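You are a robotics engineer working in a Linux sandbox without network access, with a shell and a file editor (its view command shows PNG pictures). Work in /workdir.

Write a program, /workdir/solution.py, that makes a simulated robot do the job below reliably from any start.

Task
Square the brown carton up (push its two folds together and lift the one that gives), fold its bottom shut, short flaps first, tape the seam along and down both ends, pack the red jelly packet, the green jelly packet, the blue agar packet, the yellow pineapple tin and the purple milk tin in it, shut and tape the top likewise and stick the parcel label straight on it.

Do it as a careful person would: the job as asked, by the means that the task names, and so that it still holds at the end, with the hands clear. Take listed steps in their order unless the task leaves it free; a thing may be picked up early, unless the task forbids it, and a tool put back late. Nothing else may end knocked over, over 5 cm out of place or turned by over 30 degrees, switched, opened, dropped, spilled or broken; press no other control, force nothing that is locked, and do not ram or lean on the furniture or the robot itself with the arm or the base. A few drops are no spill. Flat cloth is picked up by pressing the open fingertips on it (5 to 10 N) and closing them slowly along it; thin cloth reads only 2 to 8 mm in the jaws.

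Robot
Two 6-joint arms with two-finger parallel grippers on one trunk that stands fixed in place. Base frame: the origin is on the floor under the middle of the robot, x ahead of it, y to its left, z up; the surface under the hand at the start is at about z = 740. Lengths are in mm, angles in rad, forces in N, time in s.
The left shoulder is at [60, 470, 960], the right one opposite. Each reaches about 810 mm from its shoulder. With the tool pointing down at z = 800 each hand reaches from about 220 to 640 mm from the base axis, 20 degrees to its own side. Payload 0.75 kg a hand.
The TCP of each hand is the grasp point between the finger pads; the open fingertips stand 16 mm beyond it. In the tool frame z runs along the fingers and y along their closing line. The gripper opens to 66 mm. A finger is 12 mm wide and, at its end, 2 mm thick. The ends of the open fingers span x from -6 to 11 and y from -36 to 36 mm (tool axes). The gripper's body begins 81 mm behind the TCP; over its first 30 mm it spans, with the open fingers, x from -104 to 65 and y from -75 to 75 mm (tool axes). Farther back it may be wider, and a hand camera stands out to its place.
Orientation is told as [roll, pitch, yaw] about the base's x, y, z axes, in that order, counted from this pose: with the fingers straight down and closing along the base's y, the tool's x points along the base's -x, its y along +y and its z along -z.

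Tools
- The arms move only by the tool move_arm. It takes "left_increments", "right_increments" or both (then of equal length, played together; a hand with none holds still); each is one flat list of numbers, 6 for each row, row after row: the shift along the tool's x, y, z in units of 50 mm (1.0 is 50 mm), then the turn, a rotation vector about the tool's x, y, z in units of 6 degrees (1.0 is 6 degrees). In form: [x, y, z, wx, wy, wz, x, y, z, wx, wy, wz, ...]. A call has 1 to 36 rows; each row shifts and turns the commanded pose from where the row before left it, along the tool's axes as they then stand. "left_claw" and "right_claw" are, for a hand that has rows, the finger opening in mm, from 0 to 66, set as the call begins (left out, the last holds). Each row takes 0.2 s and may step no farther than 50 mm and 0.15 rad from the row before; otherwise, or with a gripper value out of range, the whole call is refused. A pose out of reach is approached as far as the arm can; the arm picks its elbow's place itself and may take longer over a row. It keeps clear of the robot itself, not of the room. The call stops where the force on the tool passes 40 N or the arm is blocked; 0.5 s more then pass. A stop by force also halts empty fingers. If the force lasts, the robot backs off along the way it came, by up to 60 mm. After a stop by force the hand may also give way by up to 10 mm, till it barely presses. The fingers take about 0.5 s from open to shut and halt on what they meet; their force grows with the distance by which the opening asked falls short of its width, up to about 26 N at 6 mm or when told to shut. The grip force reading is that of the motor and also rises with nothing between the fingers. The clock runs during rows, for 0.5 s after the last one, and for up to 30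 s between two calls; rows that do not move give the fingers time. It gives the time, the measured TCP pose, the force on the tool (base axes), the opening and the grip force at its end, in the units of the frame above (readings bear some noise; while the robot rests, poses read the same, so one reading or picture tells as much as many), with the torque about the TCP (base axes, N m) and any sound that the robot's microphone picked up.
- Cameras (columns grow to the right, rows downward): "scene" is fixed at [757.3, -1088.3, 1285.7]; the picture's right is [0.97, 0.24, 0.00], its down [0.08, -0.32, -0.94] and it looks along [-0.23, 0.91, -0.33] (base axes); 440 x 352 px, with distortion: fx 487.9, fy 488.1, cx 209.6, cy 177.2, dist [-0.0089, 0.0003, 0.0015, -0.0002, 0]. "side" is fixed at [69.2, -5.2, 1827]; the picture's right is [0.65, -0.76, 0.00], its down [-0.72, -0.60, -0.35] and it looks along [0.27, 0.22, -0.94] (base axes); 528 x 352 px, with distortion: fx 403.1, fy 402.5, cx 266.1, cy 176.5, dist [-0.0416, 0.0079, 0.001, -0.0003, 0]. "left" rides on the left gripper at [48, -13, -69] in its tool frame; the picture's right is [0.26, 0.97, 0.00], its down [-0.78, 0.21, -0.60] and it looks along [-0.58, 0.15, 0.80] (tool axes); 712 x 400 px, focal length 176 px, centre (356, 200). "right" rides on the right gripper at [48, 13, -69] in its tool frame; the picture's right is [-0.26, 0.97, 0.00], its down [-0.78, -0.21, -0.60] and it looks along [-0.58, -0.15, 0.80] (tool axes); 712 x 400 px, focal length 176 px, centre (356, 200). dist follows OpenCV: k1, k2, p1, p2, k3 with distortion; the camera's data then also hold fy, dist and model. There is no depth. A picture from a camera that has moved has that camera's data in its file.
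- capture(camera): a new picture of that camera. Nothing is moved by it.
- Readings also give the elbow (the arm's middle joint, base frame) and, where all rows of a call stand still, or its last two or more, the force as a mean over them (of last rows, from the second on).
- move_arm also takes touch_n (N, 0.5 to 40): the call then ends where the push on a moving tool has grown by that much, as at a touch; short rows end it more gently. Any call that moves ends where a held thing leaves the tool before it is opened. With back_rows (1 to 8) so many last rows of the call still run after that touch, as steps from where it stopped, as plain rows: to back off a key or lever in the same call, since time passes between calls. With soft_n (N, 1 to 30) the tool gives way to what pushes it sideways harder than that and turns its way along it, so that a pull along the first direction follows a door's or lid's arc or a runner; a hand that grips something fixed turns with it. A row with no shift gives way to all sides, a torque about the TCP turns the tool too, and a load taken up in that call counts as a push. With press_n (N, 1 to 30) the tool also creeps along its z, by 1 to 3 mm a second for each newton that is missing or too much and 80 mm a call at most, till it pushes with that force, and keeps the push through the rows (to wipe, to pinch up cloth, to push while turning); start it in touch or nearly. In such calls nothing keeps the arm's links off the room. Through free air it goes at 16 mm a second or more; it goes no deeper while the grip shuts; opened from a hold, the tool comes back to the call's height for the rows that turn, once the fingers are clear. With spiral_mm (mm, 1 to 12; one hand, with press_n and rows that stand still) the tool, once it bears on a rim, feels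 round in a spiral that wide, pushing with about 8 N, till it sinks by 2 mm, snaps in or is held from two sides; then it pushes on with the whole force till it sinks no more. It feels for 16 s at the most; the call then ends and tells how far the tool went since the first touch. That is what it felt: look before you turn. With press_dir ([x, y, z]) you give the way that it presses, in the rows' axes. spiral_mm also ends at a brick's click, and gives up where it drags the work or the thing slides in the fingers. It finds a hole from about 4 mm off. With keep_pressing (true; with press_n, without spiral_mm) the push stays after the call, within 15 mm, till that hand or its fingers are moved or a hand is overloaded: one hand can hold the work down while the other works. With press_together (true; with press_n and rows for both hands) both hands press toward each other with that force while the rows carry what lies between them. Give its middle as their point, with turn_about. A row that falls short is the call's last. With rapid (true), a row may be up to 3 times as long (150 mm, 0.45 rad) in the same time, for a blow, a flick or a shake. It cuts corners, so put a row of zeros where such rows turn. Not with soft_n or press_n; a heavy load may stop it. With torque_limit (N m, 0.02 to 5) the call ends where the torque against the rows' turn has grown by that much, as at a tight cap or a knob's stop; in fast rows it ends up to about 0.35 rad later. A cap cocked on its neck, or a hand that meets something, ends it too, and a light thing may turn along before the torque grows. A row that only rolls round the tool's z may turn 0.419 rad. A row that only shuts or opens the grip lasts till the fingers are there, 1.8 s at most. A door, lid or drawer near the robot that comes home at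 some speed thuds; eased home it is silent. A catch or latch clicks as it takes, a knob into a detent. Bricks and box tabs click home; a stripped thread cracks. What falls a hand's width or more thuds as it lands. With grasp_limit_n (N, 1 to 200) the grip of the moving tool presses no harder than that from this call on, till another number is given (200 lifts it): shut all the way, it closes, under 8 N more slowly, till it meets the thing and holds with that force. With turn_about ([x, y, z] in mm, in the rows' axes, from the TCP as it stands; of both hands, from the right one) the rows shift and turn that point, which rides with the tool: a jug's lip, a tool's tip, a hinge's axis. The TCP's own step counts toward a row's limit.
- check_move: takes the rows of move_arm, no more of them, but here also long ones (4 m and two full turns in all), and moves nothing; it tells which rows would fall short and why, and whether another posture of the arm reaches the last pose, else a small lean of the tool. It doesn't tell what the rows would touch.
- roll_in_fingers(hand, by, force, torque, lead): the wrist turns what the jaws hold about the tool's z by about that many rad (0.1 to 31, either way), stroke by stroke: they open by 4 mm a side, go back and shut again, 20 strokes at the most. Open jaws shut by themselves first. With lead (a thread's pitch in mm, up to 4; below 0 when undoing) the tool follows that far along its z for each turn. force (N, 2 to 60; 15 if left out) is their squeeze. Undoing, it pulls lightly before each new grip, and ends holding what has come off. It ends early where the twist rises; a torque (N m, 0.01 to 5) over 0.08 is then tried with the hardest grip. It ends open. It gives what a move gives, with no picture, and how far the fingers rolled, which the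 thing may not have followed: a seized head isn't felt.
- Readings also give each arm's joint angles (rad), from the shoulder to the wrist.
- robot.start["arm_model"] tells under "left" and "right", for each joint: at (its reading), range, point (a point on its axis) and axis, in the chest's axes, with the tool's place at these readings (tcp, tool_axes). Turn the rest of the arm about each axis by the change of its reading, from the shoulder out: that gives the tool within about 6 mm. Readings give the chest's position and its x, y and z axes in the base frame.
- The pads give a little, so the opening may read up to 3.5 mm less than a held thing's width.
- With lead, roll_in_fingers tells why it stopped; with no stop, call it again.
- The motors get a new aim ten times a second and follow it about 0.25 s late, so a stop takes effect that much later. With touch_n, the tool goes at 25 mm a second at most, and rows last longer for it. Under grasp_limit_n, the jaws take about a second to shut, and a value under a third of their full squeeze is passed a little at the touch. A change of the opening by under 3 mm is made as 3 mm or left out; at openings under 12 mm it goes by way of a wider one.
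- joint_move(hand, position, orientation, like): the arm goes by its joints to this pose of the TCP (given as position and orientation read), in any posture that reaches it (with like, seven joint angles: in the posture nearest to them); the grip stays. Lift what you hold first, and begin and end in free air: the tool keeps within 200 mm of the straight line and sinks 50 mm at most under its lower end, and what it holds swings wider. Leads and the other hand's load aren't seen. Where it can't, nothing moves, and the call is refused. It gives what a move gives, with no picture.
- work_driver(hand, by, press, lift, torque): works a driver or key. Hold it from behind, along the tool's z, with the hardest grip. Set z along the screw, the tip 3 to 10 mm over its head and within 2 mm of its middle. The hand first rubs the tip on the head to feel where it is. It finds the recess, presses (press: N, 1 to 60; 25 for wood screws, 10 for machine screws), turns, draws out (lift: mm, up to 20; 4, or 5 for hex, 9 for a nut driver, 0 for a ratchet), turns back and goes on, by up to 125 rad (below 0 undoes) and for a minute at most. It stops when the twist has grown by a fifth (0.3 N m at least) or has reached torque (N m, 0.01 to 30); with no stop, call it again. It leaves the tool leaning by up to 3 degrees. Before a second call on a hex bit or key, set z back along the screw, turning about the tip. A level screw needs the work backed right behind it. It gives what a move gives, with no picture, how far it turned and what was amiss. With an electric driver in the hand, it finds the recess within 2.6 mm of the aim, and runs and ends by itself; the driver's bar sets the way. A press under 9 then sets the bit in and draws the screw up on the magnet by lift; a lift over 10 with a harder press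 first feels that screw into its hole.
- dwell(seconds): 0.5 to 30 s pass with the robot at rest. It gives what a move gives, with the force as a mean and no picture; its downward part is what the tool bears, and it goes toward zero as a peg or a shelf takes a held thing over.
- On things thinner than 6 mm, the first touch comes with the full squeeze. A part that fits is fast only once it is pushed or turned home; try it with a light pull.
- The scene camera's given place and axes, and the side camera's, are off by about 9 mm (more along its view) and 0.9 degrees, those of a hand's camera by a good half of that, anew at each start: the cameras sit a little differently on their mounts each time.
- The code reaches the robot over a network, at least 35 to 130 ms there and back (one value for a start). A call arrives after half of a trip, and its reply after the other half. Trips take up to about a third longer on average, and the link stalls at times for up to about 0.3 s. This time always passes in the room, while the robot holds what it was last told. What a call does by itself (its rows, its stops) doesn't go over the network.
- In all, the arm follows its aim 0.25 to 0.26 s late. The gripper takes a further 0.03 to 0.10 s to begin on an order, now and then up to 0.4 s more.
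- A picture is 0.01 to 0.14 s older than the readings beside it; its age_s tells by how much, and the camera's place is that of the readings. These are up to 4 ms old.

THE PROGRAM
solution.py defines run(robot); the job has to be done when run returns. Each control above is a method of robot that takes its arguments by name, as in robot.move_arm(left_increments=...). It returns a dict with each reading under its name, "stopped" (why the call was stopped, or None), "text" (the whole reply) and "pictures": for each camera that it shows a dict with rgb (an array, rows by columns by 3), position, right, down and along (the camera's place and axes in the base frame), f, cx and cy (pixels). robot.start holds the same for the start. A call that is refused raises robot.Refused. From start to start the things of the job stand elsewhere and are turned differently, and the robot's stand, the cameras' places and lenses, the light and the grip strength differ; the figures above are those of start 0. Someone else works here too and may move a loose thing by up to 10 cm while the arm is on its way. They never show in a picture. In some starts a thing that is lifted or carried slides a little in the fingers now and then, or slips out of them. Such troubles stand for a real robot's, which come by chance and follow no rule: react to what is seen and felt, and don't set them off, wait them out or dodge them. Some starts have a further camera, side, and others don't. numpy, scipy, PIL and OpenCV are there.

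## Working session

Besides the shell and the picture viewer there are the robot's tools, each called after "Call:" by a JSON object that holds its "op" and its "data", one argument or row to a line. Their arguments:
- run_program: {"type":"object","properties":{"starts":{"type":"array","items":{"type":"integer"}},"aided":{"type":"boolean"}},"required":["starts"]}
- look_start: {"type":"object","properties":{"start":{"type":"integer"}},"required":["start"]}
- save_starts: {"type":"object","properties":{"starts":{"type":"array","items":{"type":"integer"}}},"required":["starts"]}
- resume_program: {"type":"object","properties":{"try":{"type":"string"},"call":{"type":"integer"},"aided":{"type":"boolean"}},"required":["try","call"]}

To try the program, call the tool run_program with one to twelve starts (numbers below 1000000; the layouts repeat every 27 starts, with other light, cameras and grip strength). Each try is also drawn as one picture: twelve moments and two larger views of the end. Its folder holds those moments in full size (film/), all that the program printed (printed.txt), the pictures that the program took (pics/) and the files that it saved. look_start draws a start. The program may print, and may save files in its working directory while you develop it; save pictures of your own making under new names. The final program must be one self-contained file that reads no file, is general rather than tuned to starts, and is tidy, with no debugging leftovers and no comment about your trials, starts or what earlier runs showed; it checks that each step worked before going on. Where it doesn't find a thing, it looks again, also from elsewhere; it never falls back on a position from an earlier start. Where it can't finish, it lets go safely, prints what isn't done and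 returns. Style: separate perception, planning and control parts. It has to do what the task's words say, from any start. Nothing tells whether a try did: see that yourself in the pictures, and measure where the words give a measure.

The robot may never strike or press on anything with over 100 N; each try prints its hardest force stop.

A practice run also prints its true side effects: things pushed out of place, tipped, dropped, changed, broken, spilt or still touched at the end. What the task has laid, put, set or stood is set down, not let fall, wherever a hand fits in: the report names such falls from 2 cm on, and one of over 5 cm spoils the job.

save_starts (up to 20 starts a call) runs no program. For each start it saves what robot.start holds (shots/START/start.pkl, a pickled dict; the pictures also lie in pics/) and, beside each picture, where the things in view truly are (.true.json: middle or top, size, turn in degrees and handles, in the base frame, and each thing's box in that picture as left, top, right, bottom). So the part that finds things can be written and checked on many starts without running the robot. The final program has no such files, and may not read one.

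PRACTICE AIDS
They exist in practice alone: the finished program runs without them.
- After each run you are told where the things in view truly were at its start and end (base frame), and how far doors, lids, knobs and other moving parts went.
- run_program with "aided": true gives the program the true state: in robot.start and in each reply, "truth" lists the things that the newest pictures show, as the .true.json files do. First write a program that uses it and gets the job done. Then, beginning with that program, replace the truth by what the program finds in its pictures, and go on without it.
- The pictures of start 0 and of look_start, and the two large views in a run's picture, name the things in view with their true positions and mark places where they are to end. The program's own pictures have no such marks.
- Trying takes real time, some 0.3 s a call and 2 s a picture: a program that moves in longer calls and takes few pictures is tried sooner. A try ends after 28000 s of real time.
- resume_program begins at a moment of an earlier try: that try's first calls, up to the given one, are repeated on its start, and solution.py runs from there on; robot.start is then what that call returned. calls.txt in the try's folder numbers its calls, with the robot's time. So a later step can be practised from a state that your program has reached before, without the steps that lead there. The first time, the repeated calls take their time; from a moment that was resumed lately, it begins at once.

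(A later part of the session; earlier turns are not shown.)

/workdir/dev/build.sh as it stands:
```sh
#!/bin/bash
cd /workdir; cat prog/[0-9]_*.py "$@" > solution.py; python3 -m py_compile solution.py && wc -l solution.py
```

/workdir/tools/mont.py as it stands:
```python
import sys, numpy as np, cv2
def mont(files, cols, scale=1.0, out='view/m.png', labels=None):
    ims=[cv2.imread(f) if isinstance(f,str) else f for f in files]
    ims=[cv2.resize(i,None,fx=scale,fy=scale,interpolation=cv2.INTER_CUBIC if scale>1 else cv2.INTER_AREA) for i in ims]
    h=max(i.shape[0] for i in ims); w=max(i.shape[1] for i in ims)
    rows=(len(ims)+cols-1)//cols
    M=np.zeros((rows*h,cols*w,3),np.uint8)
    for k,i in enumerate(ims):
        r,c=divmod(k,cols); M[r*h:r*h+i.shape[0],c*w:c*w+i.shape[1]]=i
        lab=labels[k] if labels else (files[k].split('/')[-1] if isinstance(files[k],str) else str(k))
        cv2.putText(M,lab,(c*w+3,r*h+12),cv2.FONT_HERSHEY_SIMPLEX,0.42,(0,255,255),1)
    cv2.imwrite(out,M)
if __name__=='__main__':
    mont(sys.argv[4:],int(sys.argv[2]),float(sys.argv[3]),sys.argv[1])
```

Call:
{"op": "run_program", "data": {
  "starts": [1012,1013,1014,1015,1016,1017,1018,1019,1020,1021]
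}}

```text
start 1012: the program ran to its end; ended at 1327 s after 512 calls; force stops 0; side effects: none; picture: runs/120_start1012/film.png
truly, at the start (base frame, mm): brown carton middle [436.0, 137.0, 742.0], turned -117.0 degrees; red jelly packet middle [330.0, 400.0, 755.0], turned -103.0 degrees; brown carton inside top [401.0, 155.0, 818.0], turned -117.0 degrees; green jelly packet middle [414.0, 395.0, 755.0], turned -94.0 degrees; blue agar packet middle [437.0, 513.0, 752.0], turned -77.0 degrees; yellow pineapple tin middle [344.0, 551.0, 758.0], turned -109.0 degrees; purple milk tin middle [359.0, -288.0, 757.0], turned -69.0 degrees; parcel label middle [538.0, 421.0, 815.0], turned -88.0 degrees; brown carton back bottom flap middle [294.0, 41.0, 751.0], turned to 0.0 degrees (shut 90.0, open 0.0); brown carton right bottom flap middle [284.0, 12.0, 744.0], turned to -0.0 degrees (shut 90.0, open 0.0); brown carton back wall middle [369.0, 3.0, 751.0], turned to 178.0 degrees (shut 90.0, open 0.0); brown carton right wall middle [355.0, -24.0, 744.0], turned to 2.0 degrees (shut 90.0, open 0.0); label feeder middle [564.0, 421.0, 777.0], turned -88.0 degrees; brown carton back top flap middle [444.0, -35.0, 751.0], turned to 0.0 degrees (shut 90.0, open 0.0); brown carton right top flap middle [427.0, -60.0, 744.0], turned to -0.0 degrees (shut 90.0, open 0.0); brown carton front bottom flap middle [361.0, 174.0, 742.0], turned to 0.0 degrees (shut 90.0, open 0.0)
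truly, at the end (base frame, mm): brown carton middle [447.0, 79.0, 787.0], turned -50.0 degrees; red jelly packet middle [453.0, 7.0, 762.0], turned -50.0 degrees; green jelly packet middle [396.0, -44.0, 762.0], turned -51.0 degrees; blue agar packet middle [322.0, 57.0, 759.0], turned -51.0 degrees; yellow pineapple tin middle [374.0, 104.0, 765.0], turned -77.0 degrees; purple milk tin middle [404.0, 46.0, 761.0], turned -83.0 degrees; parcel label middle [538.0, 421.0, 815.0], turned -88.0 degrees; red tape gun middle [481.0, -420.0, 767.0], turned 180.0 degrees; label feeder middle [564.0, 421.0, 777.0], turned -88.0 degrees; brown carton front top flap middle [424.0, 59.0, 856.0], turned to 52.9 degrees (shut 90.0, open 0.0); brown carton left top flap middle [347.0, 81.0, 830.0], turned to 88.8 degrees (shut 90.0, open 0.0); brown carton left wall middle [321.0, 109.0, 787.0], turned to 87.4 degrees (shut 90.0, open 0.0); brown carton right top flap middle [433.0, -27.0, 830.0], turned to 88.8 degrees (shut 90.0, open 0.0); brown carton right wall middle [459.0, -55.0, 787.0], turned to 87.4 degrees (shut 90.0, open 0.0); brown carton back top flap middle [357.0, -5.0, 856.0], turned to 53.0 degrees (shut 90.0, open 0.0); brown carton left bottom flap middle [347.0, 81.0, 745.0], turned to 89.7 degrees (shut 90.0, open 0.0)
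truly, parts that move: brown carton back bottom flap turns from 90 (shut) to 0 (open) degrees: 0 at the start, -1.5 to 90.6 on the way, 90 at the end; brown carton right bottom flap turns from 90 (shut) to 0 (open) degrees: -0 at the start, -1.5 to 172 on the way, 89.7 at the end; brown carton back wall turns from 90 (shut) to 0 (open) degrees: 178 at the start, 45 to 178 on the way, 92.6 at the end; brown carton right wall turns from 90 (shut) to 0 (open) degrees: 2 at the start, 2 to 135 on the way, 87.4 at the end; brown carton back top flap turns from 90 (shut) to 0 (open) degrees: 0 at the start, -78.9 to 90.3 on the way, 53 at the end; brown carton right top flap turns from 90 (shut) to 0 (open) degrees: -0 at the start, -76.8 to 114.2 on the way, 88.8 at the end; brown carton front bottom flap turns from 90 (shut) to 0 (open) degrees: 0 at the start, -1.4 to 90.4 on the way, 90 at the end; brown carton left bottom flap turns from 90 (shut) to 0 (open) degrees: 0 at the start, -1.9 to 172 on the way, 89.7 at the end
Could not tape the top: the tape does not hold.
Not done: tape the top; put the tape gun back; stick the label on.

start 1013: the program ran to its end; ended at 1055 s after 429 calls; force stops 0; side effects: none; picture: runs/120_start1013/film.png
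truly, at the start (base frame, mm): brown carton middle [503.0, 132.0, 742.0], turned -97.0 degrees; red jelly packet middle [356.0, 375.0, 755.0], turned -89.0 degrees; brown carton inside top [464.0, 136.0, 818.0], turned -97.0 degrees; green jelly packet middle [440.0, 334.0, 755.0], turned -95.0 degrees; blue agar packet middle [464.0, 470.0, 752.0], turned -95.0 degrees; yellow pineapple tin middle [394.0, 461.0, 758.0], turned -103.0 degrees; purple milk tin middle [453.0, -332.0, 757.0], turned -107.0 degrees; parcel label middle [626.0, 399.0, 815.0], turned -99.0 degrees; brown carton back bottom flap middle [403.0, -7.0, 751.0], turned to 0.0 degrees (shut 90.0, open 0.0); brown carton right bottom flap middle [403.0, -38.0, 744.0], turned to -0.0 degrees (shut 90.0, open 0.0); brown carton front bottom flap middle [420.0, 141.0, 742.0], turned to 0.0 degrees (shut 90.0, open 0.0); brown carton back wall middle [486.0, -17.0, 751.0], turned to 178.0 degrees (shut 90.0, open 0.0); brown carton right wall middle [483.0, -47.0, 744.0], turned to 2.0 degrees (shut 90.0, open 0.0); brown carton left bottom flap middle [427.0, 171.0, 748.0], turned to 0.0 degrees (shut 90.0, open 0.0); label feeder middle [652.0, 395.0, 777.0], turned -99.0 degrees; brown carton left wall middle [507.0, 162.0, 748.0], turned to 2.0 degrees (shut 90.0, open 0.0)
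truly, at the end (base frame, mm): red jelly packet middle [463.0, -18.0, 762.0], turned -49.0 degrees; brown carton inside top [390.0, 7.0, 748.0], turned -48.0 degrees; green jelly packet middle [408.0, -65.0, 762.0], turned -50.0 degrees; blue agar packet middle [325.0, 29.0, 759.0], turned -48.0 degrees; yellow pineapple tin middle [378.0, 77.0, 765.0], turned -71.0 degrees; purple milk tin middle [409.0, 23.0, 760.0], turned -83.0 degrees; parcel label middle [369.0, -13.0, 835.0], turned -138.0 degrees; red tape gun middle [506.0, -219.0, 769.0], turned 9.0 degrees; label feeder middle [652.0, 395.0, 777.0], turned -99.0 degrees; brown carton left top flap middle [347.0, 57.0, 829.0], turned to 89.9 degrees (shut 90.0, open 0.0); brown carton right top flap middle [436.0, -48.0, 829.0], turned to 90.0 degrees (shut 90.0, open 0.0); brown carton left wall middle [321.0, 84.0, 787.0], turned to 87.4 degrees (shut 90.0, open 0.0); brown carton right wall middle [463.0, -75.0, 787.0], turned to 87.4 degrees (shut 90.0, open 0.0); brown carton front top flap middle [418.0, 33.0, 833.0], turned to 90.2 degrees (shut 90.0, open 0.0); brown carton back top flap middle [365.0, -24.0, 833.0], turned to 90.3 degrees (shut 90.0, open 0.0); brown carton back wall middle [337.0, -49.0, 787.0], turned to 92.6 degrees (shut 90.0, open 0.0)
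truly, parts that move: brown carton back bottom flap turns from 90 (shut) to 0 (open) degrees: 0 at the start, -1.5 to 90.5 on the way, 90 at the end; brown carton right bottom flap turns from 90 (shut) to 0 (open) degrees: -0 at the start, -1.8 to 172 on the way, 89.7 at the end; brown carton front bottom flap turns from 90 (shut) to 0 (open) degrees: 0 at the start, -1.4 to 90.4 on the way, 90 at the end; brown carton back wall turns from 90 (shut) to 0 (open) degrees: 178 at the start, 45 to 178 on the way, 92.6 at the end; brown carton right wall turns from 90 (shut) to 0 (open) degrees: 2 at the start, 2 to 135 on the way, 87.4 at the end; brown carton left bottom flap turns from 90 (shut) to 0 (open) degrees: 0 at the start, -1.7 to 172 on the way, 89.7 at the end; brown carton left wall turns from 90 (shut) to 0 (open) degrees: 2 at the start, 2 to 135 on the way, 87.4 at the end; brown carton left top flap turns from 90 (shut) to 0 (open) degrees: 0 at the start, -73.3 to 113 on the way, 89.9 at the end
The box is packed, taped and labelled.

start 1014: the program ran to its end; ended at 1252 s after 500 calls; force stops 0; side effects: none; picture: runs/120_start1014/film.png
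truly, at the start (base frame, mm): brown carton middle [445.0, 183.0, 742.0], turned -124.0 degrees; red jelly packet middle [324.0, 436.0, 755.0], turned -102.0 degrees; brown carton inside top [412.0, 205.0, 818.0], turned -124.0 degrees; green jelly packet middle [408.0, 388.0, 755.0], turned -86.0 degrees; blue agar packet middle [427.0, 555.0, 752.0], turned -81.0 degrees; yellow pineapple tin middle [338.0, 532.0, 758.0], turned -67.0 degrees; purple milk tin middle [359.0, -303.0, 757.0], turned -93.0 degrees; parcel label middle [524.0, 481.0, 815.0], turned -108.0 degrees; brown carton right bottom flap middle [278.0, 79.0, 744.0], turned to -0.0 degrees (shut 90.0, open 0.0); brown carton back bottom flap middle [291.0, 106.0, 751.0], turned to 0.0 degrees (shut 90.0, open 0.0); brown carton back wall middle [361.0, 59.0, 751.0], turned to 178.0 degrees (shut 90.0, open 0.0); brown carton back top flap middle [430.0, 12.0, 751.0], turned to 0.0 degrees (shut 90.0, open 0.0); brown carton front bottom flap middle [376.0, 230.0, 742.0], turned to 0.0 degrees (shut 90.0, open 0.0); red tape gun middle [460.0, -165.0, 769.0], turned 10.0 degrees; brown carton left bottom flap middle [396.0, 253.0, 748.0], turned to 0.0 degrees (shut 90.0, open 0.0); brown carton left wall middle [462.0, 208.0, 748.0], turned to 2.0 degrees (shut 90.0, open 0.0)
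truly, at the end (base frame, mm): brown carton middle [450.0, 55.0, 787.0], turned -53.0 degrees; red jelly packet middle [454.0, -17.0, 762.0], turned -54.0 degrees; green jelly packet middle [394.0, -63.0, 762.0], turned -56.0 degrees; blue agar packet middle [324.0, 40.0, 759.0], turned -55.0 degrees; yellow pineapple tin middle [378.0, 84.0, 765.0], turned -47.0 degrees; purple milk tin middle [407.0, 28.0, 760.0], turned -80.0 degrees; parcel label middle [367.0, -12.0, 835.0], turned -143.0 degrees; label feeder middle [549.0, 473.0, 777.0], turned -108.0 degrees; red tape gun middle [439.0, -184.0, 769.0], turned 10.0 degrees; brown carton left top flap middle [351.0, 63.0, 829.0], turned to 90.0 degrees (shut 90.0, open 0.0); brown carton left wall middle [327.0, 93.0, 787.0], turned to 87.4 degrees (shut 90.0, open 0.0); brown carton right top flap middle [430.0, -49.0, 829.0], turned to 90.0 degrees (shut 90.0, open 0.0); brown carton front top flap middle [420.0, 33.0, 833.0], turned to 90.3 degrees (shut 90.0, open 0.0); brown carton right wall middle [454.0, -79.0, 787.0], turned to 87.4 degrees (shut 90.0, open 0.0); brown carton back top flap middle [362.0, -19.0, 833.0], turned to 90.3 degrees (shut 90.0, open 0.0); brown carton back wall middle [331.0, -41.0, 787.0], turned to 92.6 degrees (shut 90.0, open 0.0)
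truly, parts that move: brown carton right bottom flap turns from 90 (shut) to 0 (open) degrees: -0 at the start, -2.6 to 172 on the way, 89.7 at the end; brown carton back bottom flap turns from 90 (shut) to 0 (open) degrees: 0 at the start, -1.3 to 90.6 on the way, 90 at the end; brown carton back wall turns from 90 (shut) to 0 (open) degrees: 178 at the start, 45 to 178 on the way, 92.6 at the end; brown carton back top flap turns from 90 (shut) to 0 (open) degrees: 0 at the start, -79 to 90.3 on the way, 90.3 at the end; brown carton front bottom flap turns from 90 (shut) to 0 (open) degrees: 0 at the start, -0.9 to 90.6 on the way, 90.1 at the end; brown carton left bottom flap turns from 90 (shut) to 0 (open) degrees: 0 at the start, -1.4 to 172 on the way, 89.7 at the end; brown carton left wall turns from 90 (shut) to 0 (open) degrees: 2 at the start, 2 to 135 on the way, 87.4 at the end; brown carton left top flap turns from 90 (shut) to 0 (open) degrees: 0 at the start, -71.4 to 115.7 on the way, 90 at the end
The box is packed, taped and labelled.

start 1015: the program ran to its end; ended at 755 s after 317 calls; force stops 3, the hardest at 44 N; side effects: none; picture: runs/120_start1015/film.png
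truly, at the start (base frame, mm): brown carton middle [457.0, 63.0, 742.0], turned -92.0 degrees; red jelly packet middle [325.0, 286.0, 755.0], turned -85.0 degrees; brown carton inside top [418.0, 64.0, 818.0], turned -92.0 degrees; green jelly packet middle [406.0, 284.0, 755.0], turned -99.0 degrees; blue agar packet middle [422.0, 434.0, 752.0], turned -120.0 degrees; yellow pineapple tin middle [304.0, 443.0, 758.0], turned -90.0 degrees; purple milk tin middle [347.0, -398.0, 757.0], turned -109.0 degrees; parcel label middle [538.0, 374.0, 815.0], turned -75.0 degrees; brown carton back bottom flap middle [369.0, -85.0, 751.0], turned to 0.0 degrees (shut 90.0, open 0.0); brown carton right bottom flap middle [372.0, -115.0, 744.0], turned to -0.0 degrees (shut 90.0, open 0.0); brown carton front bottom flap middle [373.0, 65.0, 742.0], turned to 0.0 degrees (shut 90.0, open 0.0); brown carton back wall middle [452.0, -87.0, 751.0], turned to 178.0 degrees (shut 90.0, open 0.0); brown carton left bottom flap middle [378.0, 95.0, 748.0], turned to 0.0 degrees (shut 90.0, open 0.0); brown carton left wall middle [458.0, 93.0, 748.0], turned to 2.0 degrees (shut 90.0, open 0.0); brown carton back top flap middle [536.0, -90.0, 751.0], turned to 0.0 degrees (shut 90.0, open 0.0); label feeder middle [563.0, 381.0, 777.0], turned -75.0 degrees
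truly, at the end (base frame, mm): brown carton middle [430.0, 82.0, 787.0], turned -26.0 degrees; red jelly packet middle [467.0, 20.0, 762.0], turned -28.0 degrees; green jelly packet middle [431.0, -45.0, 762.0], turned -29.0 degrees; blue agar packet middle [319.0, 9.0, 759.0], turned -25.0 degrees; yellow pineapple tin middle [352.0, 71.0, 765.0], turned -38.0 degrees; purple milk tin middle [402.0, 28.0, 760.0], turned -77.0 degrees; parcel label middle [538.0, 374.0, 815.0], turned -75.0 degrees; red tape gun middle [475.0, -511.0, 767.0], turned -178.0 degrees; label feeder middle [563.0, 381.0, 777.0], turned -75.0 degrees; brown carton front top flap middle [432.0, 85.0, 871.0], turned to -5.6 degrees (shut 90.0, open 0.0); brown carton back top flap middle [359.0, -66.0, 870.0], turned to -16.2 degrees (shut 90.0, open 0.0); brown carton left top flap middle [332.0, 44.0, 845.0], turned to 64.8 degrees (shut 90.0, open 0.0); brown carton right top flap middle [464.0, -19.0, 849.0], turned to 58.4 degrees (shut 90.0, open 0.0); brown carton back wall middle [364.0, -57.0, 787.0], turned to 90.0 degrees (shut 90.0, open 0.0); brown carton left wall middle [301.0, 59.0, 787.0], turned to 90.0 degrees (shut 90.0, open 0.0); brown carton right wall middle [493.0, -34.0, 787.0], turned to 90.0 degrees (shut 90.0, open 0.0)
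truly, parts that move: brown carton back bottom flap turns from 90 (shut) to 0 (open) degrees: 0 at the start, -1.5 to 90.5 on the way, 90 at the end; brown carton right bottom flap turns from 90 (shut) to 0 (open) degrees: -0 at the start, -1.7 to 172 on the way, 89.7 at the end; brown carton front bottom flap turns from 90 (shut) to 0 (open) degrees: 0 at the start, -1.4 to 90.4 on the way, 90 at the end; brown carton back wall turns from 90 (shut) to 0 (open) degrees: 178 at the start, 45 to 178 on the way, 90 at the end; brown carton left bottom flap turns from 90 (shut) to 0 (open) degrees: 0 at the start, -0.6 to 172 on the way, 89.7 at the end; brown carton left wall turns from 90 (shut) to 0 (open) degrees: 2 at the start, 2 to 135.1 on the way, 90 at the end; brown carton back top flap turns from 90 (shut) to 0 (open) degrees: 0 at the start, -76 to 7 on the way, -16.2 at the end; brown carton right wall turns from 90 (shut) to 0 (open) degrees: 2 at the start, 2 to 92.1 on the way, 90 at the end
Could not fold the top shut: the flaps do not fold.
Not done: fold the top shut; tape the top; put the tape gun back; stick the label on.

start 1016: the program ran to its end; ended at 878 s after 359 calls; force stops 0; side effects: none; picture: runs/120_start1016/film.png
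truly, at the start (base frame, mm): brown carton middle [448.0, 168.0, 742.0], turned -100.0 degrees; red jelly packet middle [298.0, 417.0, 755.0], turned -104.0 degrees; brown carton inside top [409.0, 175.0, 818.0], turned -100.0 degrees; green jelly packet middle [393.0, 399.0, 755.0], turned -89.0 degrees; blue agar packet middle [416.0, 523.0, 752.0], turned -105.0 degrees; yellow pineapple tin middle [336.0, 528.0, 758.0], turned -67.0 degrees; purple milk tin middle [347.0, -293.0, 757.0], turned -88.0 degrees; parcel label middle [531.0, 457.0, 815.0], turned -76.0 degrees; brown carton back bottom flap middle [341.0, 35.0, 751.0], turned to 0.0 degrees (shut 90.0, open 0.0); brown carton back wall middle [423.0, 21.0, 751.0], turned to 178.0 degrees (shut 90.0, open 0.0); brown carton back top flap middle [506.0, 7.0, 751.0], turned to 0.0 degrees (shut 90.0, open 0.0); red tape gun middle [460.0, -165.0, 769.0], turned 10.0 degrees; brown carton front bottom flap middle [366.0, 182.0, 742.0], turned to 0.0 degrees (shut 90.0, open 0.0); brown carton left bottom flap middle [375.0, 212.0, 748.0], turned to 0.0 degrees (shut 90.0, open 0.0); brown carton left wall middle [453.0, 198.0, 748.0], turned to 2.0 degrees (shut 90.0, open 0.0); label feeder middle [556.0, 463.0, 777.0], turned -76.0 degrees
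truly, at the end (base frame, mm): brown carton middle [462.0, 63.0, 787.0], turned -50.0 degrees; red jelly packet middle [470.0, -11.0, 762.0], turned -51.0 degrees; brown carton inside top [403.0, 14.0, 748.0], turned -50.0 degrees; green jelly packet middle [414.0, -59.0, 762.0], turned -53.0 degrees; blue agar packet middle [341.0, 41.0, 759.0], turned -50.0 degrees; yellow pineapple tin middle [392.0, 90.0, 765.0], turned -43.0 degrees; purple milk tin middle [418.0, 31.0, 760.0], turned -79.0 degrees; parcel label middle [384.0, -5.0, 835.0], turned -140.0 degrees; label feeder middle [556.0, 463.0, 777.0], turned -76.0 degrees; red tape gun middle [450.0, -186.0, 769.0], turned 9.0 degrees; brown carton left top flap middle [363.0, 65.0, 829.0], turned to 90.0 degrees (shut 90.0, open 0.0); brown carton left wall middle [337.0, 94.0, 787.0], turned to 87.4 degrees (shut 90.0, open 0.0); brown carton front top flap middle [433.0, 38.0, 833.0], turned to 90.3 degrees (shut 90.0, open 0.0); brown carton right top flap middle [448.0, -43.0, 829.0], turned to 90.0 degrees (shut 90.0, open 0.0); brown carton right wall middle [473.0, -71.0, 787.0], turned to 87.4 degrees (shut 90.0, open 0.0); brown carton back top flap middle [377.0, -16.0, 833.0], turned to 90.3 degrees (shut 90.0, open 0.0)
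truly, parts that move: brown carton back bottom flap turns from 90 (shut) to 0 (open) degrees: 0 at the start, 0 to 90.6 on the way, 90 at the end; brown carton back wall turns from 90 (shut) to 0 (open) degrees: 178 at the start, 45 to 178 on the way, 92.6 at the end; brown carton back top flap turns from 90 (shut) to 0 (open) degrees: 0 at the start, -79.9 to 90.3 on the way, 90.3 at the end; brown carton front bottom flap turns from 90 (shut) to 0 (open) degrees: 0 at the start, 0 to 90.5 on the way, 90.1 at the end; brown carton left bottom flap turns from 90 (shut) to 0 (open) degrees: 0 at the start, -0.4 to 172 on the way, 89.7 at the end; brown carton left wall turns from 90 (shut) to 0 (open) degrees: 2 at the start, 2 to 135 on the way, 87.4 at the end; brown carton left top flap turns from 90 (shut) to 0 (open) degrees: 0 at the start, -74.1 to 113.4 on the way, 90 at the end; brown carton front top flap turns from 90 (shut) to 0 (open) degrees: 0 at the start, -73.3 to 90.5 on the way, 90.3 at the end
The box is packed, taped and labelled.

start 1017: the program ran to its end; ended at 956 s after 390 calls; force stops 0; side effects: none; picture: runs/120_start1017/film.png
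truly, at the start (base frame, mm): red jelly packet middle [362.0, 437.0, 755.0], turned -110.0 degrees; brown carton inside top [460.0, 198.0, 818.0], turned -111.0 degrees; green jelly packet middle [448.0, 412.0, 755.0], turned -86.0 degrees; blue agar packet middle [477.0, 529.0, 752.0], turned -67.0 degrees; yellow pineapple tin middle [351.0, 531.0, 758.0], turned -106.0 degrees; purple milk tin middle [423.0, -285.0, 757.0], turned -108.0 degrees; parcel label middle [577.0, 463.0, 815.0], turned -76.0 degrees; brown carton right bottom flap middle [357.0, 44.0, 744.0], turned to -0.0 degrees (shut 90.0, open 0.0); brown carton back bottom flap middle [364.0, 74.0, 751.0], turned to 0.0 degrees (shut 90.0, open 0.0); brown carton right wall middle [431.0, 15.0, 744.0], turned to 2.0 degrees (shut 90.0, open 0.0); brown carton back wall middle [442.0, 44.0, 751.0], turned to 178.0 degrees (shut 90.0, open 0.0); brown carton left bottom flap middle [433.0, 240.0, 748.0], turned to 0.0 degrees (shut 90.0, open 0.0); brown carton right top flap middle [506.0, -14.0, 744.0], turned to -0.0 degrees (shut 90.0, open 0.0); brown carton back top flap middle [521.0, 13.0, 751.0], turned to 0.0 degrees (shut 90.0, open 0.0); brown carton front bottom flap middle [419.0, 214.0, 742.0], turned to 0.0 degrees (shut 90.0, open 0.0); label feeder middle [603.0, 469.0, 777.0], turned -76.0 degrees
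truly, at the end (base frame, mm): brown carton middle [452.0, 50.0, 787.0], turned -52.0 degrees; red jelly packet middle [457.0, -25.0, 762.0], turned -53.0 degrees; green jelly packet middle [397.0, -70.0, 762.0], turned -54.0 degrees; blue agar packet middle [328.0, 31.0, 759.0], turned -51.0 degrees; yellow pineapple tin middle [378.0, 77.0, 765.0], turned -78.0 degrees; purple milk tin middle [411.0, 20.0, 760.0], turned -129.0 degrees; parcel label middle [370.0, -17.0, 835.0], turned -142.0 degrees; label feeder middle [603.0, 469.0, 777.0], turned -76.0 degrees; red tape gun middle [496.0, -177.0, 769.0], turned 10.0 degrees; brown carton right top flap middle [434.0, -55.0, 829.0], turned to 90.0 degrees (shut 90.0, open 0.0); brown carton left top flap middle [353.0, 56.0, 829.0], turned to 90.0 degrees (shut 90.0, open 0.0); brown carton right wall middle [458.0, -84.0, 787.0], turned to 87.5 degrees (shut 90.0, open 0.0); brown carton left wall middle [328.0, 85.0, 787.0], turned to 87.5 degrees (shut 90.0, open 0.0); brown carton front top flap middle [422.0, 27.0, 833.0], turned to 90.3 degrees (shut 90.0, open 0.0); brown carton back top flap middle [365.0, -26.0, 833.0], turned to 90.3 degrees (shut 90.0, open 0.0); brown carton back wall middle [334.0, -49.0, 787.0], turned to 92.5 degrees (shut 90.0, open 0.0)
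truly, parts that move: brown carton right bottom flap turns from 90 (shut) to 0 (open) degrees: -0 at the start, -1.7 to 172 on the way, 89.7 at the end; brown carton back bottom flap turns from 90 (shut) to 0 (open) degrees: 0 at the start, 0 to 90.5 on the way, 90 at the end; brown carton right wall turns from 90 (shut) to 0 (open) degrees: 2 at the start, 2 to 135 on the way, 87.5 at the end; brown carton back wall turns from 90 (shut) to 0 (open) degrees: 178 at the start, 45 to 178 on the way, 92.5 at the end; brown carton left bottom flap turns from 90 (shut) to 0 (open) degrees: 0 at the start, -0.8 to 172 on the way, 89.7 at the end; brown carton right top flap turns from 90 (shut) to 0 (open) degrees: -0 at the start, -78.1 to 113.7 on the way, 90 at the end; brown carton back top flap turns from 90 (shut) to 0 (open) degrees: 0 at the start, -77.5 to 90.3 on the way, 90.3 at the end; brown carton front bottom flap turns from 90 (shut) to 0 (open) degrees: 0 at the start, 0 to 90.5 on the way, 90 at the end
The box is packed, taped and labelled.

start 1018: the program ran to its end; ended at 866 s after 358 calls; force stops 0; side effects: none; picture: runs/120_start1018/film.png
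truly, at the start (base frame, mm): brown carton middle [451.0, 76.0, 742.0], turned -104.0 degrees; red jelly packet middle [333.0, 326.0, 755.0], turned -85.0 degrees; brown carton inside top [412.0, 86.0, 818.0], turned -104.0 degrees; green jelly packet middle [413.0, 301.0, 755.0], turned -93.0 degrees; blue agar packet middle [392.0, 436.0, 752.0], turned -84.0 degrees; yellow pineapple tin middle [299.0, 446.0, 758.0], turned -85.0 degrees; purple milk tin middle [395.0, -381.0, 757.0], turned -87.0 degrees; parcel label middle [514.0, 364.0, 815.0], turned -79.0 degrees; brown carton back bottom flap middle [334.0, -49.0, 751.0], turned to 0.0 degrees (shut 90.0, open 0.0); brown carton back wall middle [415.0, -69.0, 751.0], turned to 178.0 degrees (shut 90.0, open 0.0); brown carton right bottom flap middle [330.0, -79.0, 744.0], turned to -0.0 degrees (shut 90.0, open 0.0); brown carton right wall middle [408.0, -99.0, 744.0], turned to 2.0 degrees (shut 90.0, open 0.0); brown carton front bottom flap middle [369.0, 96.0, 742.0], turned to 0.0 degrees (shut 90.0, open 0.0); brown carton back top flap middle [496.0, -89.0, 751.0], turned to 0.0 degrees (shut 90.0, open 0.0); brown carton left bottom flap middle [380.0, 125.0, 748.0], turned to 0.0 degrees (shut 90.0, open 0.0); brown carton left wall middle [458.0, 106.0, 748.0], turned to 2.0 degrees (shut 90.0, open 0.0)
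truly, at the end (base frame, mm): red jelly packet middle [477.0, 2.0, 762.0], turned -50.0 degrees; brown carton inside top [407.0, 25.0, 748.0], turned -49.0 degrees; green jelly packet middle [425.0, -42.0, 762.0], turned 136.0 degrees; blue agar packet middle [342.0, 51.0, 759.0], turned -49.0 degrees; yellow pineapple tin middle [394.0, 103.0, 765.0], turned -55.0 degrees; purple milk tin middle [422.0, 45.0, 760.0], turned -69.0 degrees; parcel label middle [388.0, 2.0, 835.0], turned -139.0 degrees; label feeder middle [539.0, 369.0, 777.0], turned -79.0 degrees; red tape gun middle [439.0, -269.0, 769.0], turned 9.0 degrees; brown carton left top flap middle [365.0, 76.0, 829.0], turned to 90.0 degrees (shut 90.0, open 0.0); brown carton left wall middle [339.0, 104.0, 787.0], turned to 87.4 degrees (shut 90.0, open 0.0); brown carton front top flap middle [436.0, 51.0, 833.0], turned to 90.3 degrees (shut 90.0, open 0.0); brown carton right top flap middle [453.0, -30.0, 829.0], turned to 90.0 degrees (shut 90.0, open 0.0); brown carton right wall middle [479.0, -58.0, 787.0], turned to 87.4 degrees (shut 90.0, open 0.0); brown carton back top flap middle [382.0, -5.0, 833.0], turned to 90.3 degrees (shut 90.0, open 0.0); brown carton left bottom flap middle [365.0, 76.0, 745.0], turned to 89.7 degrees (shut 90.0, open 0.0)
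truly, parts that move: brown carton back bottom flap turns from 90 (shut) to 0 (open) degrees: 0 at the start, 0 to 90.6 on the way, 90 at the end; brown carton back wall turns from 90 (shut) to 0 (open) degrees: 178 at the start, 45 to 178 on the way, 92.6 at the end; brown carton right bottom flap turns from 90 (shut) to 0 (open) degrees: -0 at the start, -1.5 to 172 on the way, 89.7 at the end; brown carton right wall turns from 90 (shut) to 0 (open) degrees: 2 at the start, 2 to 135 on the way, 87.4 at the end; brown carton front bottom flap turns from 90 (shut) to 0 (open) degrees: 0 at the start, 0 to 90.4 on the way, 90 at the end; brown carton back top flap turns from 90 (shut) to 0 (open) degrees: 0 at the start, -79.7 to 90.3 on the way, 90.3 at the end; brown carton left bottom flap turns from 90 (shut) to 0 (open) degrees: 0 at the start, -1.1 to 169.4 on the way, 89.7 at the end; brown carton left wall turns from 90 (shut) to 0 (open) degrees: 2 at the start, 2 to 135 on the way, 87.4 at the end
The box is packed, taped and labelled.

start 1019: the program ran to its end; ended at 861 s after 358 calls; force stops 0; side effects: none; picture: runs/120_start1019/film.png
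truly, at the start (base frame, mm): red jelly packet middle [341.0, 387.0, 755.0], turned -102.0 degrees; brown carton inside top [437.0, 140.0, 818.0], turned -102.0 degrees; green jelly packet middle [415.0, 360.0, 755.0], turned -90.0 degrees; blue agar packet middle [426.0, 471.0, 752.0], turned -73.0 degrees; yellow pineapple tin middle [315.0, 492.0, 758.0], turned -105.0 degrees; purple milk tin middle [403.0, -343.0, 757.0], turned -108.0 degrees; parcel label middle [553.0, 422.0, 815.0], turned -100.0 degrees; label feeder middle [578.0, 418.0, 777.0], turned -100.0 degrees; brown carton left bottom flap middle [404.0, 178.0, 748.0], turned to 0.0 degrees (shut 90.0, open 0.0); brown carton left wall middle [482.0, 160.0, 748.0], turned to 2.0 degrees (shut 90.0, open 0.0); brown carton front bottom flap middle [393.0, 149.0, 742.0], turned to 0.0 degrees (shut 90.0, open 0.0); red tape gun middle [460.0, -215.0, 769.0], turned 10.0 degrees; brown carton left top flap middle [560.0, 143.0, 748.0], turned to 0.0 degrees (shut 90.0, open 0.0); brown carton front top flap middle [557.0, 113.0, 742.0], turned to 0.0 degrees (shut 90.0, open 0.0)
truly, at the end (base frame, mm): red jelly packet middle [462.0, 0.0, 762.0], turned -52.0 degrees; brown carton inside top [395.0, 20.0, 748.0], turned -52.0 degrees; green jelly packet middle [404.0, -52.0, 762.0], turned -54.0 degrees; blue agar packet middle [332.0, 49.0, 759.0], turned -50.0 degrees; yellow pineapple tin middle [384.0, 95.0, 765.0], turned -81.0 degrees; purple milk tin middle [408.0, 37.0, 762.0], turned -113.0 degrees; parcel label middle [373.0, 0.0, 835.0], turned -141.0 degrees; label feeder middle [578.0, 418.0, 777.0], turned -100.0 degrees; red tape gun middle [449.0, -216.0, 769.0], turned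 10.0 degrees; brown carton left top flap middle [355.0, 72.0, 829.0], turned to 90.0 degrees (shut 90.0, open 0.0); brown carton left wall middle [330.0, 101.0, 787.0], turned to 87.4 degrees (shut 90.0, open 0.0); brown carton front top flap middle [425.0, 44.0, 833.0], turned to 90.3 degrees (shut 90.0, open 0.0); brown carton right top flap middle [438.0, -37.0, 829.0], turned to 90.0 degrees (shut 90.0, open 0.0); brown carton right wall middle [463.0, -66.0, 787.0], turned to 87.4 degrees (shut 90.0, open 0.0); brown carton back top flap middle [369.0, -9.0, 833.0], turned to 90.3 degrees (shut 90.0, open 0.0); brown carton left bottom flap middle [355.0, 72.0, 745.0], turned to 89.7 degrees (shut 90.0, open 0.0)
truly, parts that move: brown carton left bottom flap turns from 90 (shut) to 0 (open) degrees: 0 at the start, -1.5 to 172 on the way, 89.7 at the end; brown carton left wall turns from 90 (shut) to 0 (open) degrees: 2 at the start, 2 to 135 on the way, 87.4 at the end; brown carton front bottom flap turns from 90 (shut) to 0 (open) degrees: 0 at the start, 0 to 90.6 on the way, 90 at the end; brown carton left top flap turns from 90 (shut) to 0 (open) degrees: 0 at the start, -75.6 to 114.6 on the way, 90 at the end; brown carton front top flap turns from 90 (shut) to 0 (open) degrees: 0 at the start, -73.2 to 90.5 on the way, 90.3 at the end; brown carton back bottom flap turns from 90 (shut) to 0 (open) degrees: 0 at the start, 0 to 90.6 on the way, 90 at the end; brown carton back wall turns from 90 (shut) to 0 (open) degrees: 178 at the start, 45 to 178 on the way, 92.6 at the end; brown carton right wall turns from 90 (shut) to 0 (open) degrees: 2 at the start, 2 to 135 on the way, 87.4 at the end
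The box is packed, taped and labelled.

start 1020: the program ran to its end; ended at 898 s after 372 calls; force stops 0; side effects: none; picture: runs/120_start1020/film.png
truly, at the start (base frame, mm): brown carton middle [444.0, 28.0, 742.0], turned -118.0 degrees; red jelly packet middle [339.0, 282.0, 755.0], turned -77.0 degrees; brown carton inside top [409.0, 47.0, 818.0], turned -118.0 degrees; green jelly packet middle [414.0, 329.0, 755.0], turned -87.0 degrees; blue agar packet middle [436.0, 435.0, 752.0], turned -93.0 degrees; yellow pineapple tin middle [335.0, 406.0, 758.0], turned -94.0 degrees; purple milk tin middle [362.0, -395.0, 757.0], turned -99.0 degrees; parcel label middle [536.0, 391.0, 815.0], turned -107.0 degrees; brown carton back bottom flap middle [299.0, -64.0, 751.0], turned to 0.0 degrees (shut 90.0, open 0.0); brown carton right bottom flap middle [289.0, -92.0, 744.0], turned to -0.0 degrees (shut 90.0, open 0.0); brown carton back wall middle [373.0, -104.0, 751.0], turned to 178.0 degrees (shut 90.0, open 0.0); brown carton front bottom flap middle [370.0, 68.0, 742.0], turned to 0.0 degrees (shut 90.0, open 0.0); brown carton left bottom flap middle [388.0, 93.0, 748.0], turned to 0.0 degrees (shut 90.0, open 0.0); brown carton left wall middle [459.0, 55.0, 748.0], turned to 2.0 degrees (shut 90.0, open 0.0); brown carton back top flap middle [447.0, -143.0, 751.0], turned to 0.0 degrees (shut 90.0, open 0.0); brown carton front top flap middle [518.0, -11.0, 742.0], turned to 0.0 degrees (shut 90.0, open 0.0)
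truly, at the end (base frame, mm): brown carton middle [459.0, 61.0, 787.0], turned -52.0 degrees; red jelly packet middle [464.0, -10.0, 762.0], turned -52.0 degrees; brown carton inside top [399.0, 14.0, 748.0], turned -52.0 degrees; blue agar packet middle [335.0, 40.0, 759.0], turned -51.0 degrees; purple milk tin middle [417.0, 32.0, 760.0], turned -86.0 degrees; parcel label middle [379.0, -5.0, 835.0], turned -141.0 degrees; label feeder middle [561.0, 383.0, 777.0], turned -107.0 degrees; red tape gun middle [444.0, -268.0, 769.0], turned 10.0 degrees; brown carton left top flap middle [360.0, 66.0, 829.0], turned to 90.0 degrees (shut 90.0, open 0.0); brown carton left wall middle [335.0, 95.0, 787.0], turned to 87.4 degrees (shut 90.0, open 0.0); brown carton right top flap middle [442.0, -44.0, 829.0], turned to 90.0 degrees (shut 90.0, open 0.0); brown carton front top flap middle [429.0, 38.0, 833.0], turned to 90.3 degrees (shut 90.0, open 0.0); brown carton right wall middle [467.0, -73.0, 787.0], turned to 87.4 degrees (shut 90.0, open 0.0); brown carton back top flap middle [373.0, -15.0, 833.0], turned to 90.3 degrees (shut 90.0, open 0.0); brown carton back wall middle [343.0, -39.0, 787.0], turned to 92.6 degrees (shut 90.0, open 0.0)
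truly, parts that move: brown carton back bottom flap turns from 90 (shut) to 0 (open) degrees: 0 at the start, 0 to 90.5 on the way, 90 at the end; brown carton right bottom flap turns from 90 (shut) to 0 (open) degrees: -0 at the start, -1.1 to 172 on the way, 89.7 at the end; brown carton back wall turns from 90 (shut) to 0 (open) degrees: 178 at the start, 45 to 178 on the way, 92.6 at the end; brown carton front bottom flap turns from 90 (shut) to 0 (open) degrees: 0 at the start, 0 to 90.5 on the way, 90.1 at the end; brown carton left bottom flap turns from 90 (shut) to 0 (open) degrees: 0 at the start, -1.2 to 172 on the way, 89.7 at the end; brown carton left wall turns from 90 (shut) to 0 (open) degrees: 2 at the start, 2 to 135 on the way, 87.4 at the end; brown carton back top flap turns from 90 (shut) to 0 (open) degrees: 0 at the start, -82.5 to 90.3 on the way, 90.3 at the end; brown carton front top flap turns from 90 (shut) to 0 (open) degrees: 0 at the start, -72.5 to 90.5 on the way, 90.3 at the end
The box is packed, taped and labelled.

start 1021: the program ran to its end; ended at 897 s after 369 calls; force stops 0; side effects: none; picture: runs/120_start1021/film.png
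truly, at the start (base frame, mm): brown carton middle [471.0, -35.0, 742.0], turned -89.0 degrees; red jelly packet middle [324.0, 194.0, 755.0], turned -108.0 degrees; brown carton inside top [431.0, -35.0, 818.0], turned -89.0 degrees; green jelly packet middle [403.0, 228.0, 755.0], turned -87.0 degrees; blue agar packet middle [424.0, 354.0, 752.0], turned -99.0 degrees; yellow pineapple tin middle [310.0, 335.0, 758.0], turned -73.0 degrees; purple milk tin middle [398.0, -493.0, 757.0], turned -91.0 degrees; parcel label middle [568.0, 245.0, 815.0], turned -77.0 degrees; brown carton left bottom flap middle [390.0, -6.0, 748.0], turned to 0.0 degrees (shut 90.0, open 0.0); brown carton front bottom flap middle [387.0, -36.0, 742.0], turned to 0.0 degrees (shut 90.0, open 0.0); brown carton back bottom flap middle [389.0, -186.0, 751.0], turned to 0.0 degrees (shut 90.0, open 0.0); brown carton left wall middle [470.0, -5.0, 748.0], turned to 2.0 degrees (shut 90.0, open 0.0); brown carton back wall middle [473.0, -185.0, 751.0], turned to 178.0 degrees (shut 90.0, open 0.0); brown carton left top flap middle [550.0, -4.0, 748.0], turned to 0.0 degrees (shut 90.0, open 0.0); brown carton front top flap middle [554.0, -34.0, 742.0], turned to 0.0 degrees (shut 90.0, open 0.0); label feeder middle [594.0, 250.0, 777.0], turned -77.0 degrees
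truly, at the end (base frame, mm): brown carton middle [458.0, 77.0, 787.0], turned -50.0 degrees; brown carton inside top [399.0, 28.0, 748.0], turned -50.0 degrees; blue agar packet middle [333.0, 55.0, 759.0], turned -53.0 degrees; yellow pineapple tin middle [384.0, 100.0, 765.0], turned -41.0 degrees; purple milk tin middle [417.0, 48.0, 760.0], turned -77.0 degrees; parcel label middle [382.0, 6.0, 835.0], turned -140.0 degrees; red tape gun middle [439.0, -371.0, 769.0], turned 8.0 degrees; label feeder middle [594.0, 250.0, 777.0], turned -77.0 degrees; brown carton left top flap middle [358.0, 79.0, 829.0], turned to 90.0 degrees (shut 90.0, open 0.0); brown carton left wall middle [332.0, 108.0, 787.0], turned to 87.4 degrees (shut 90.0, open 0.0); brown carton front top flap middle [429.0, 53.0, 833.0], turned to 90.3 degrees (shut 90.0, open 0.0); brown carton right top flap middle [444.0, -28.0, 829.0], turned to 90.0 degrees (shut 90.0, open 0.0); brown carton right wall middle [470.0, -56.0, 787.0], turned to 87.4 degrees (shut 90.0, open 0.0); brown carton left bottom flap middle [358.0, 79.0, 745.0], turned to 89.7 degrees (shut 90.0, open 0.0); brown carton back top flap middle [374.0, -2.0, 833.0], turned to 90.3 degrees (shut 90.0, open 0.0)
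truly, parts that move: brown carton left bottom flap turns from 90 (shut) to 0 (open) degrees: 0 at the start, -1.6 to 172 on the way, 89.7 at the end; brown carton front bottom flap turns from 90 (shut) to 0 (open) degrees: 0 at the start, -1.1 to 90.5 on the way, 90.1 at the end; brown carton back bottom flap turns from 90 (shut) to 0 (open) degrees: 0 at the start, -1.5 to 90.6 on the way, 90 at the end; brown carton left wall turns from 90 (shut) to 0 (open) degrees: 2 at the start, 2 to 135 on the way, 87.4 at the end; brown carton back wall turns from 90 (shut) to 0 (open) degrees: 178 at the start, 45 to 178 on the way, 92.6 at the end; brown carton left top flap turns from 90 (shut) to 0 (open) degrees: 0 at the start, -74.6 to 117.2 on the way, 90 at the end; brown carton front top flap turns from 90 (shut) to 0 (open) degrees: 0 at the start, -72 to 90.5 on the way, 90.3 at the end; brown carton back top flap turns from 90 (shut) to 0 (open) degrees: 0 at the start, -80 to 90.3 on the way, 90.3 at the end
The box is packed, taped and labelled.
```

View /workdir/runs/120_start1012/film.png

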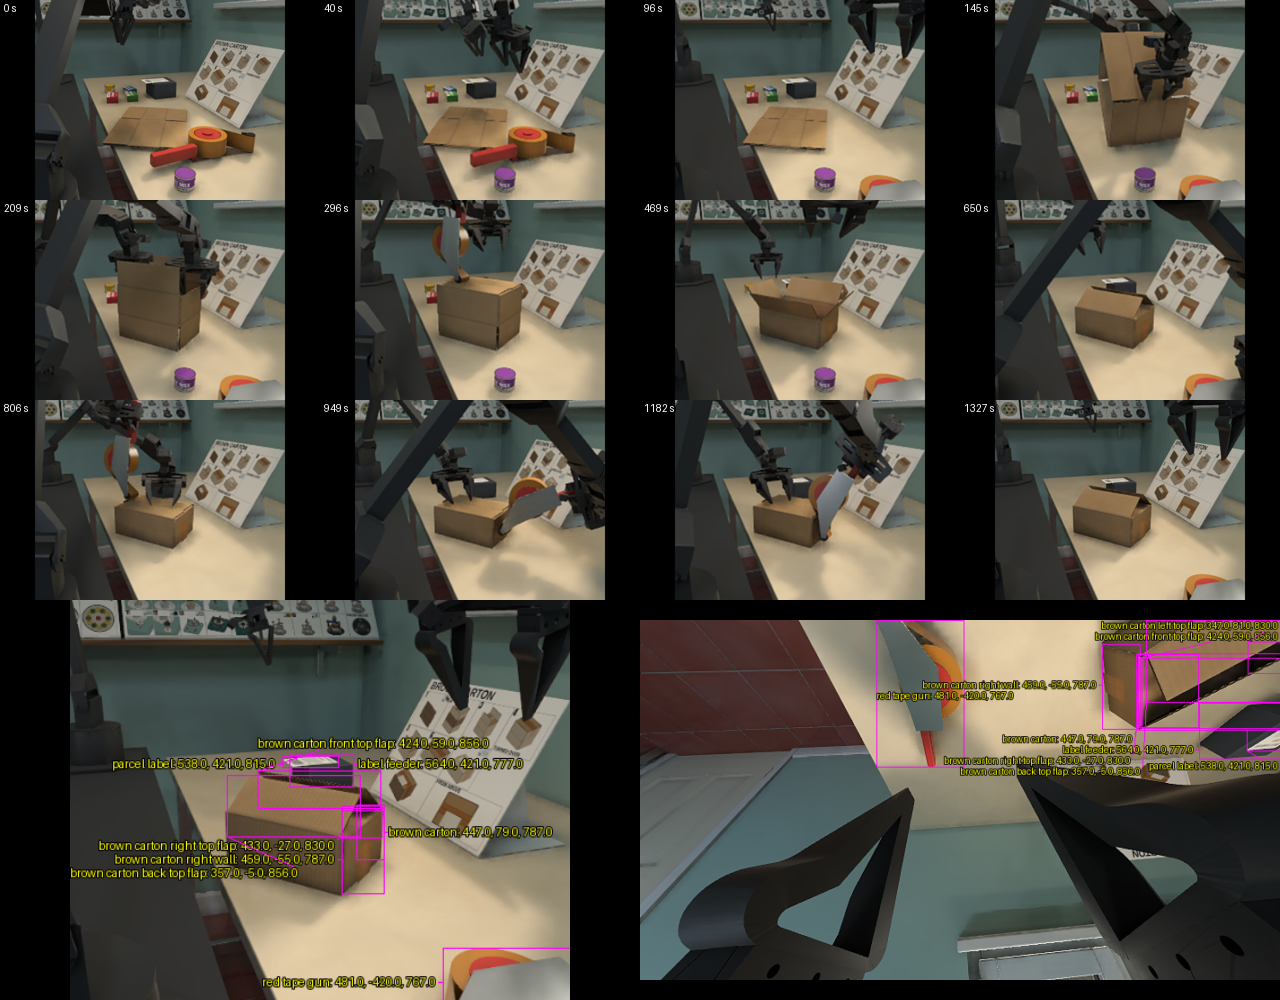

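```bash
cd /workdir && ls runs/120_start1012 runs/120_start1012/film; ls runs/120_start1012/pics | wc -l; sed -n 1,8p runs/120_start1012/calls.txt | cut -c1-300; cat dev/lib.py; cat dev/go.sh; ls dev x
```

```text
runs/120_start1012:
calls.txt
film
film.png
pics
printed.txt
solution.py

runs/120_start1012/film:
00_0s.png
01_40s.png
02_96s.png
03_145s.png
04_209s.png
05_296s.png
06_469s.png
07_650s.png
08_806s.png
09_949s.png
10_1182s.png
11_1327s.png
204
1 1.3 s joint_move
2 3.7 s joint_move
3 5.1 s move_arm
4 5.2 s capture
5 5.3 s capture
6 7.7 s move_arm
7 7.8 s capture
8 7.9 s capture
import sys,glob,json,pickle,time
for f in sorted(glob.glob('/workdir/prog/[0-9]_*.py')): exec(compile(open(f).read(),f,'exec'))
np.set_printoptions(precision=2,suppress=True,linewidth=220)
sys.path.insert(0,'/workdir/tools')
from mont import mont
def rdir(r,s='*'): return sorted(glob.glob(f'/workdir/runs/{r:03d}_start{s}'))[0]
def records(d):
    f=open(d+'/views.pkl','rb'); out=[]
    while True:
        try: out.append(pickle.load(f))
        except EOFError: break
    for cam in ('left','right','scene','side'):
        rs=[r for r in out if r['cam']==cam]; fs=sorted(glob.glob(f'{d}/pics/*_{cam}.png'),key=lambda f:int(f.split('/')[-1].split('_')[0]))
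        for r,f in zip(rs[::-1],fs[::-1]): r['file']=f
    return out
def rgb(r): return cv2.imread(r['file'])[:,:,::-1].copy()
def mkview(r,cal):
    h=r['cam']; v=View(h,read_joints(r['reply'],h),r['reply'][h+'_finger_gap'],dict(r['pic'],rgb=rgb(r)),cal); v.rec=r; return v
def alltruth(recs):
    T={}
    for r in recs[::-1]: T.update(r['seen'])
    return T
def draw(view,model,kind=None,k=2,reach=3,crop=None):
    im=cv2.resize(view.rgb[:,:,::-1].astype(np.uint8),None,fx=k,fy=k,interpolation=cv2.INTER_CUBIC)
    o=outline_of(view,model)
    cl=find_edges(view,o,kind,reach) if kind and len(o.part) else None
    for i,u in enumerate(o.pixels):
        c=(255,0,0) if cl is None or cl[2][i] else (0,255,0) if cl[1][i]>0 and abs(cl[0][i])<1.5 else (0,0,255)
        cv2.circle(im,tuple(np.rint((u+.5)*k*16-8).astype(int).tolist()),14,c,-1,cv2.LINE_AA,4)
    return im[:250*k] if crop is None else im[crop[1]*k:crop[3]*k,crop[0]*k:crop[2]*k]
SETS=[(74,7)]+[(75,s) for s in (42,56,64,72,48,79)]
def calof(d):
    cal=Calibration(); cal.__dict__.update(pickle.load(open(d+'/after_survey.pkl','rb'))['cal']); return cal
def jobof(d,stage): return pickle.load(open(f'{d}/after_{stage}.pkl','rb'))['job']
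#!/bin/bash
# go.sh "last stage or list" "peek stages" [experiment file]: resumes by itself from the matching saved state
cd /workdir
cat > /tmp/go.py <<Q
PEEK = set('$2'.split()); WATCH = '$WATCH'.split()
ALL = 'survey park_gun square stand_up fold_bottom tape1 turn_box fill fold_top tape2 return_gun stick_label'.split()
STAGES = '$1'.split()
if len(STAGES) == 1 and STAGES[0] in ALL: STAGES = ALL[:ALL.index(STAGES[0]) + 1]
def variant():
    n = int(open('/tmp/variant').read()); open('/tmp/variant', 'w').write(str(n + 1)); log('variant', n); return n
$([ -n "$3" ] && cat $3)
def run(robot): develop(robot, STAGES)
Q
echo ${V:-0} > /tmp/variant
dev/build.sh dev/harness.py /tmp/go.py
dev:
build.sh
dry.py
dryjob.py
ends.py
go.sh
harness.py
laystat.py
lg.sh
lib.py
sq.py
survey.py
tapestat.py
x.sh

x:
drop.py
dryfall.py
fallen.py
final_v1.py
final_v2.py
mem.py
prog_v1b
s1.py
s2.py
```

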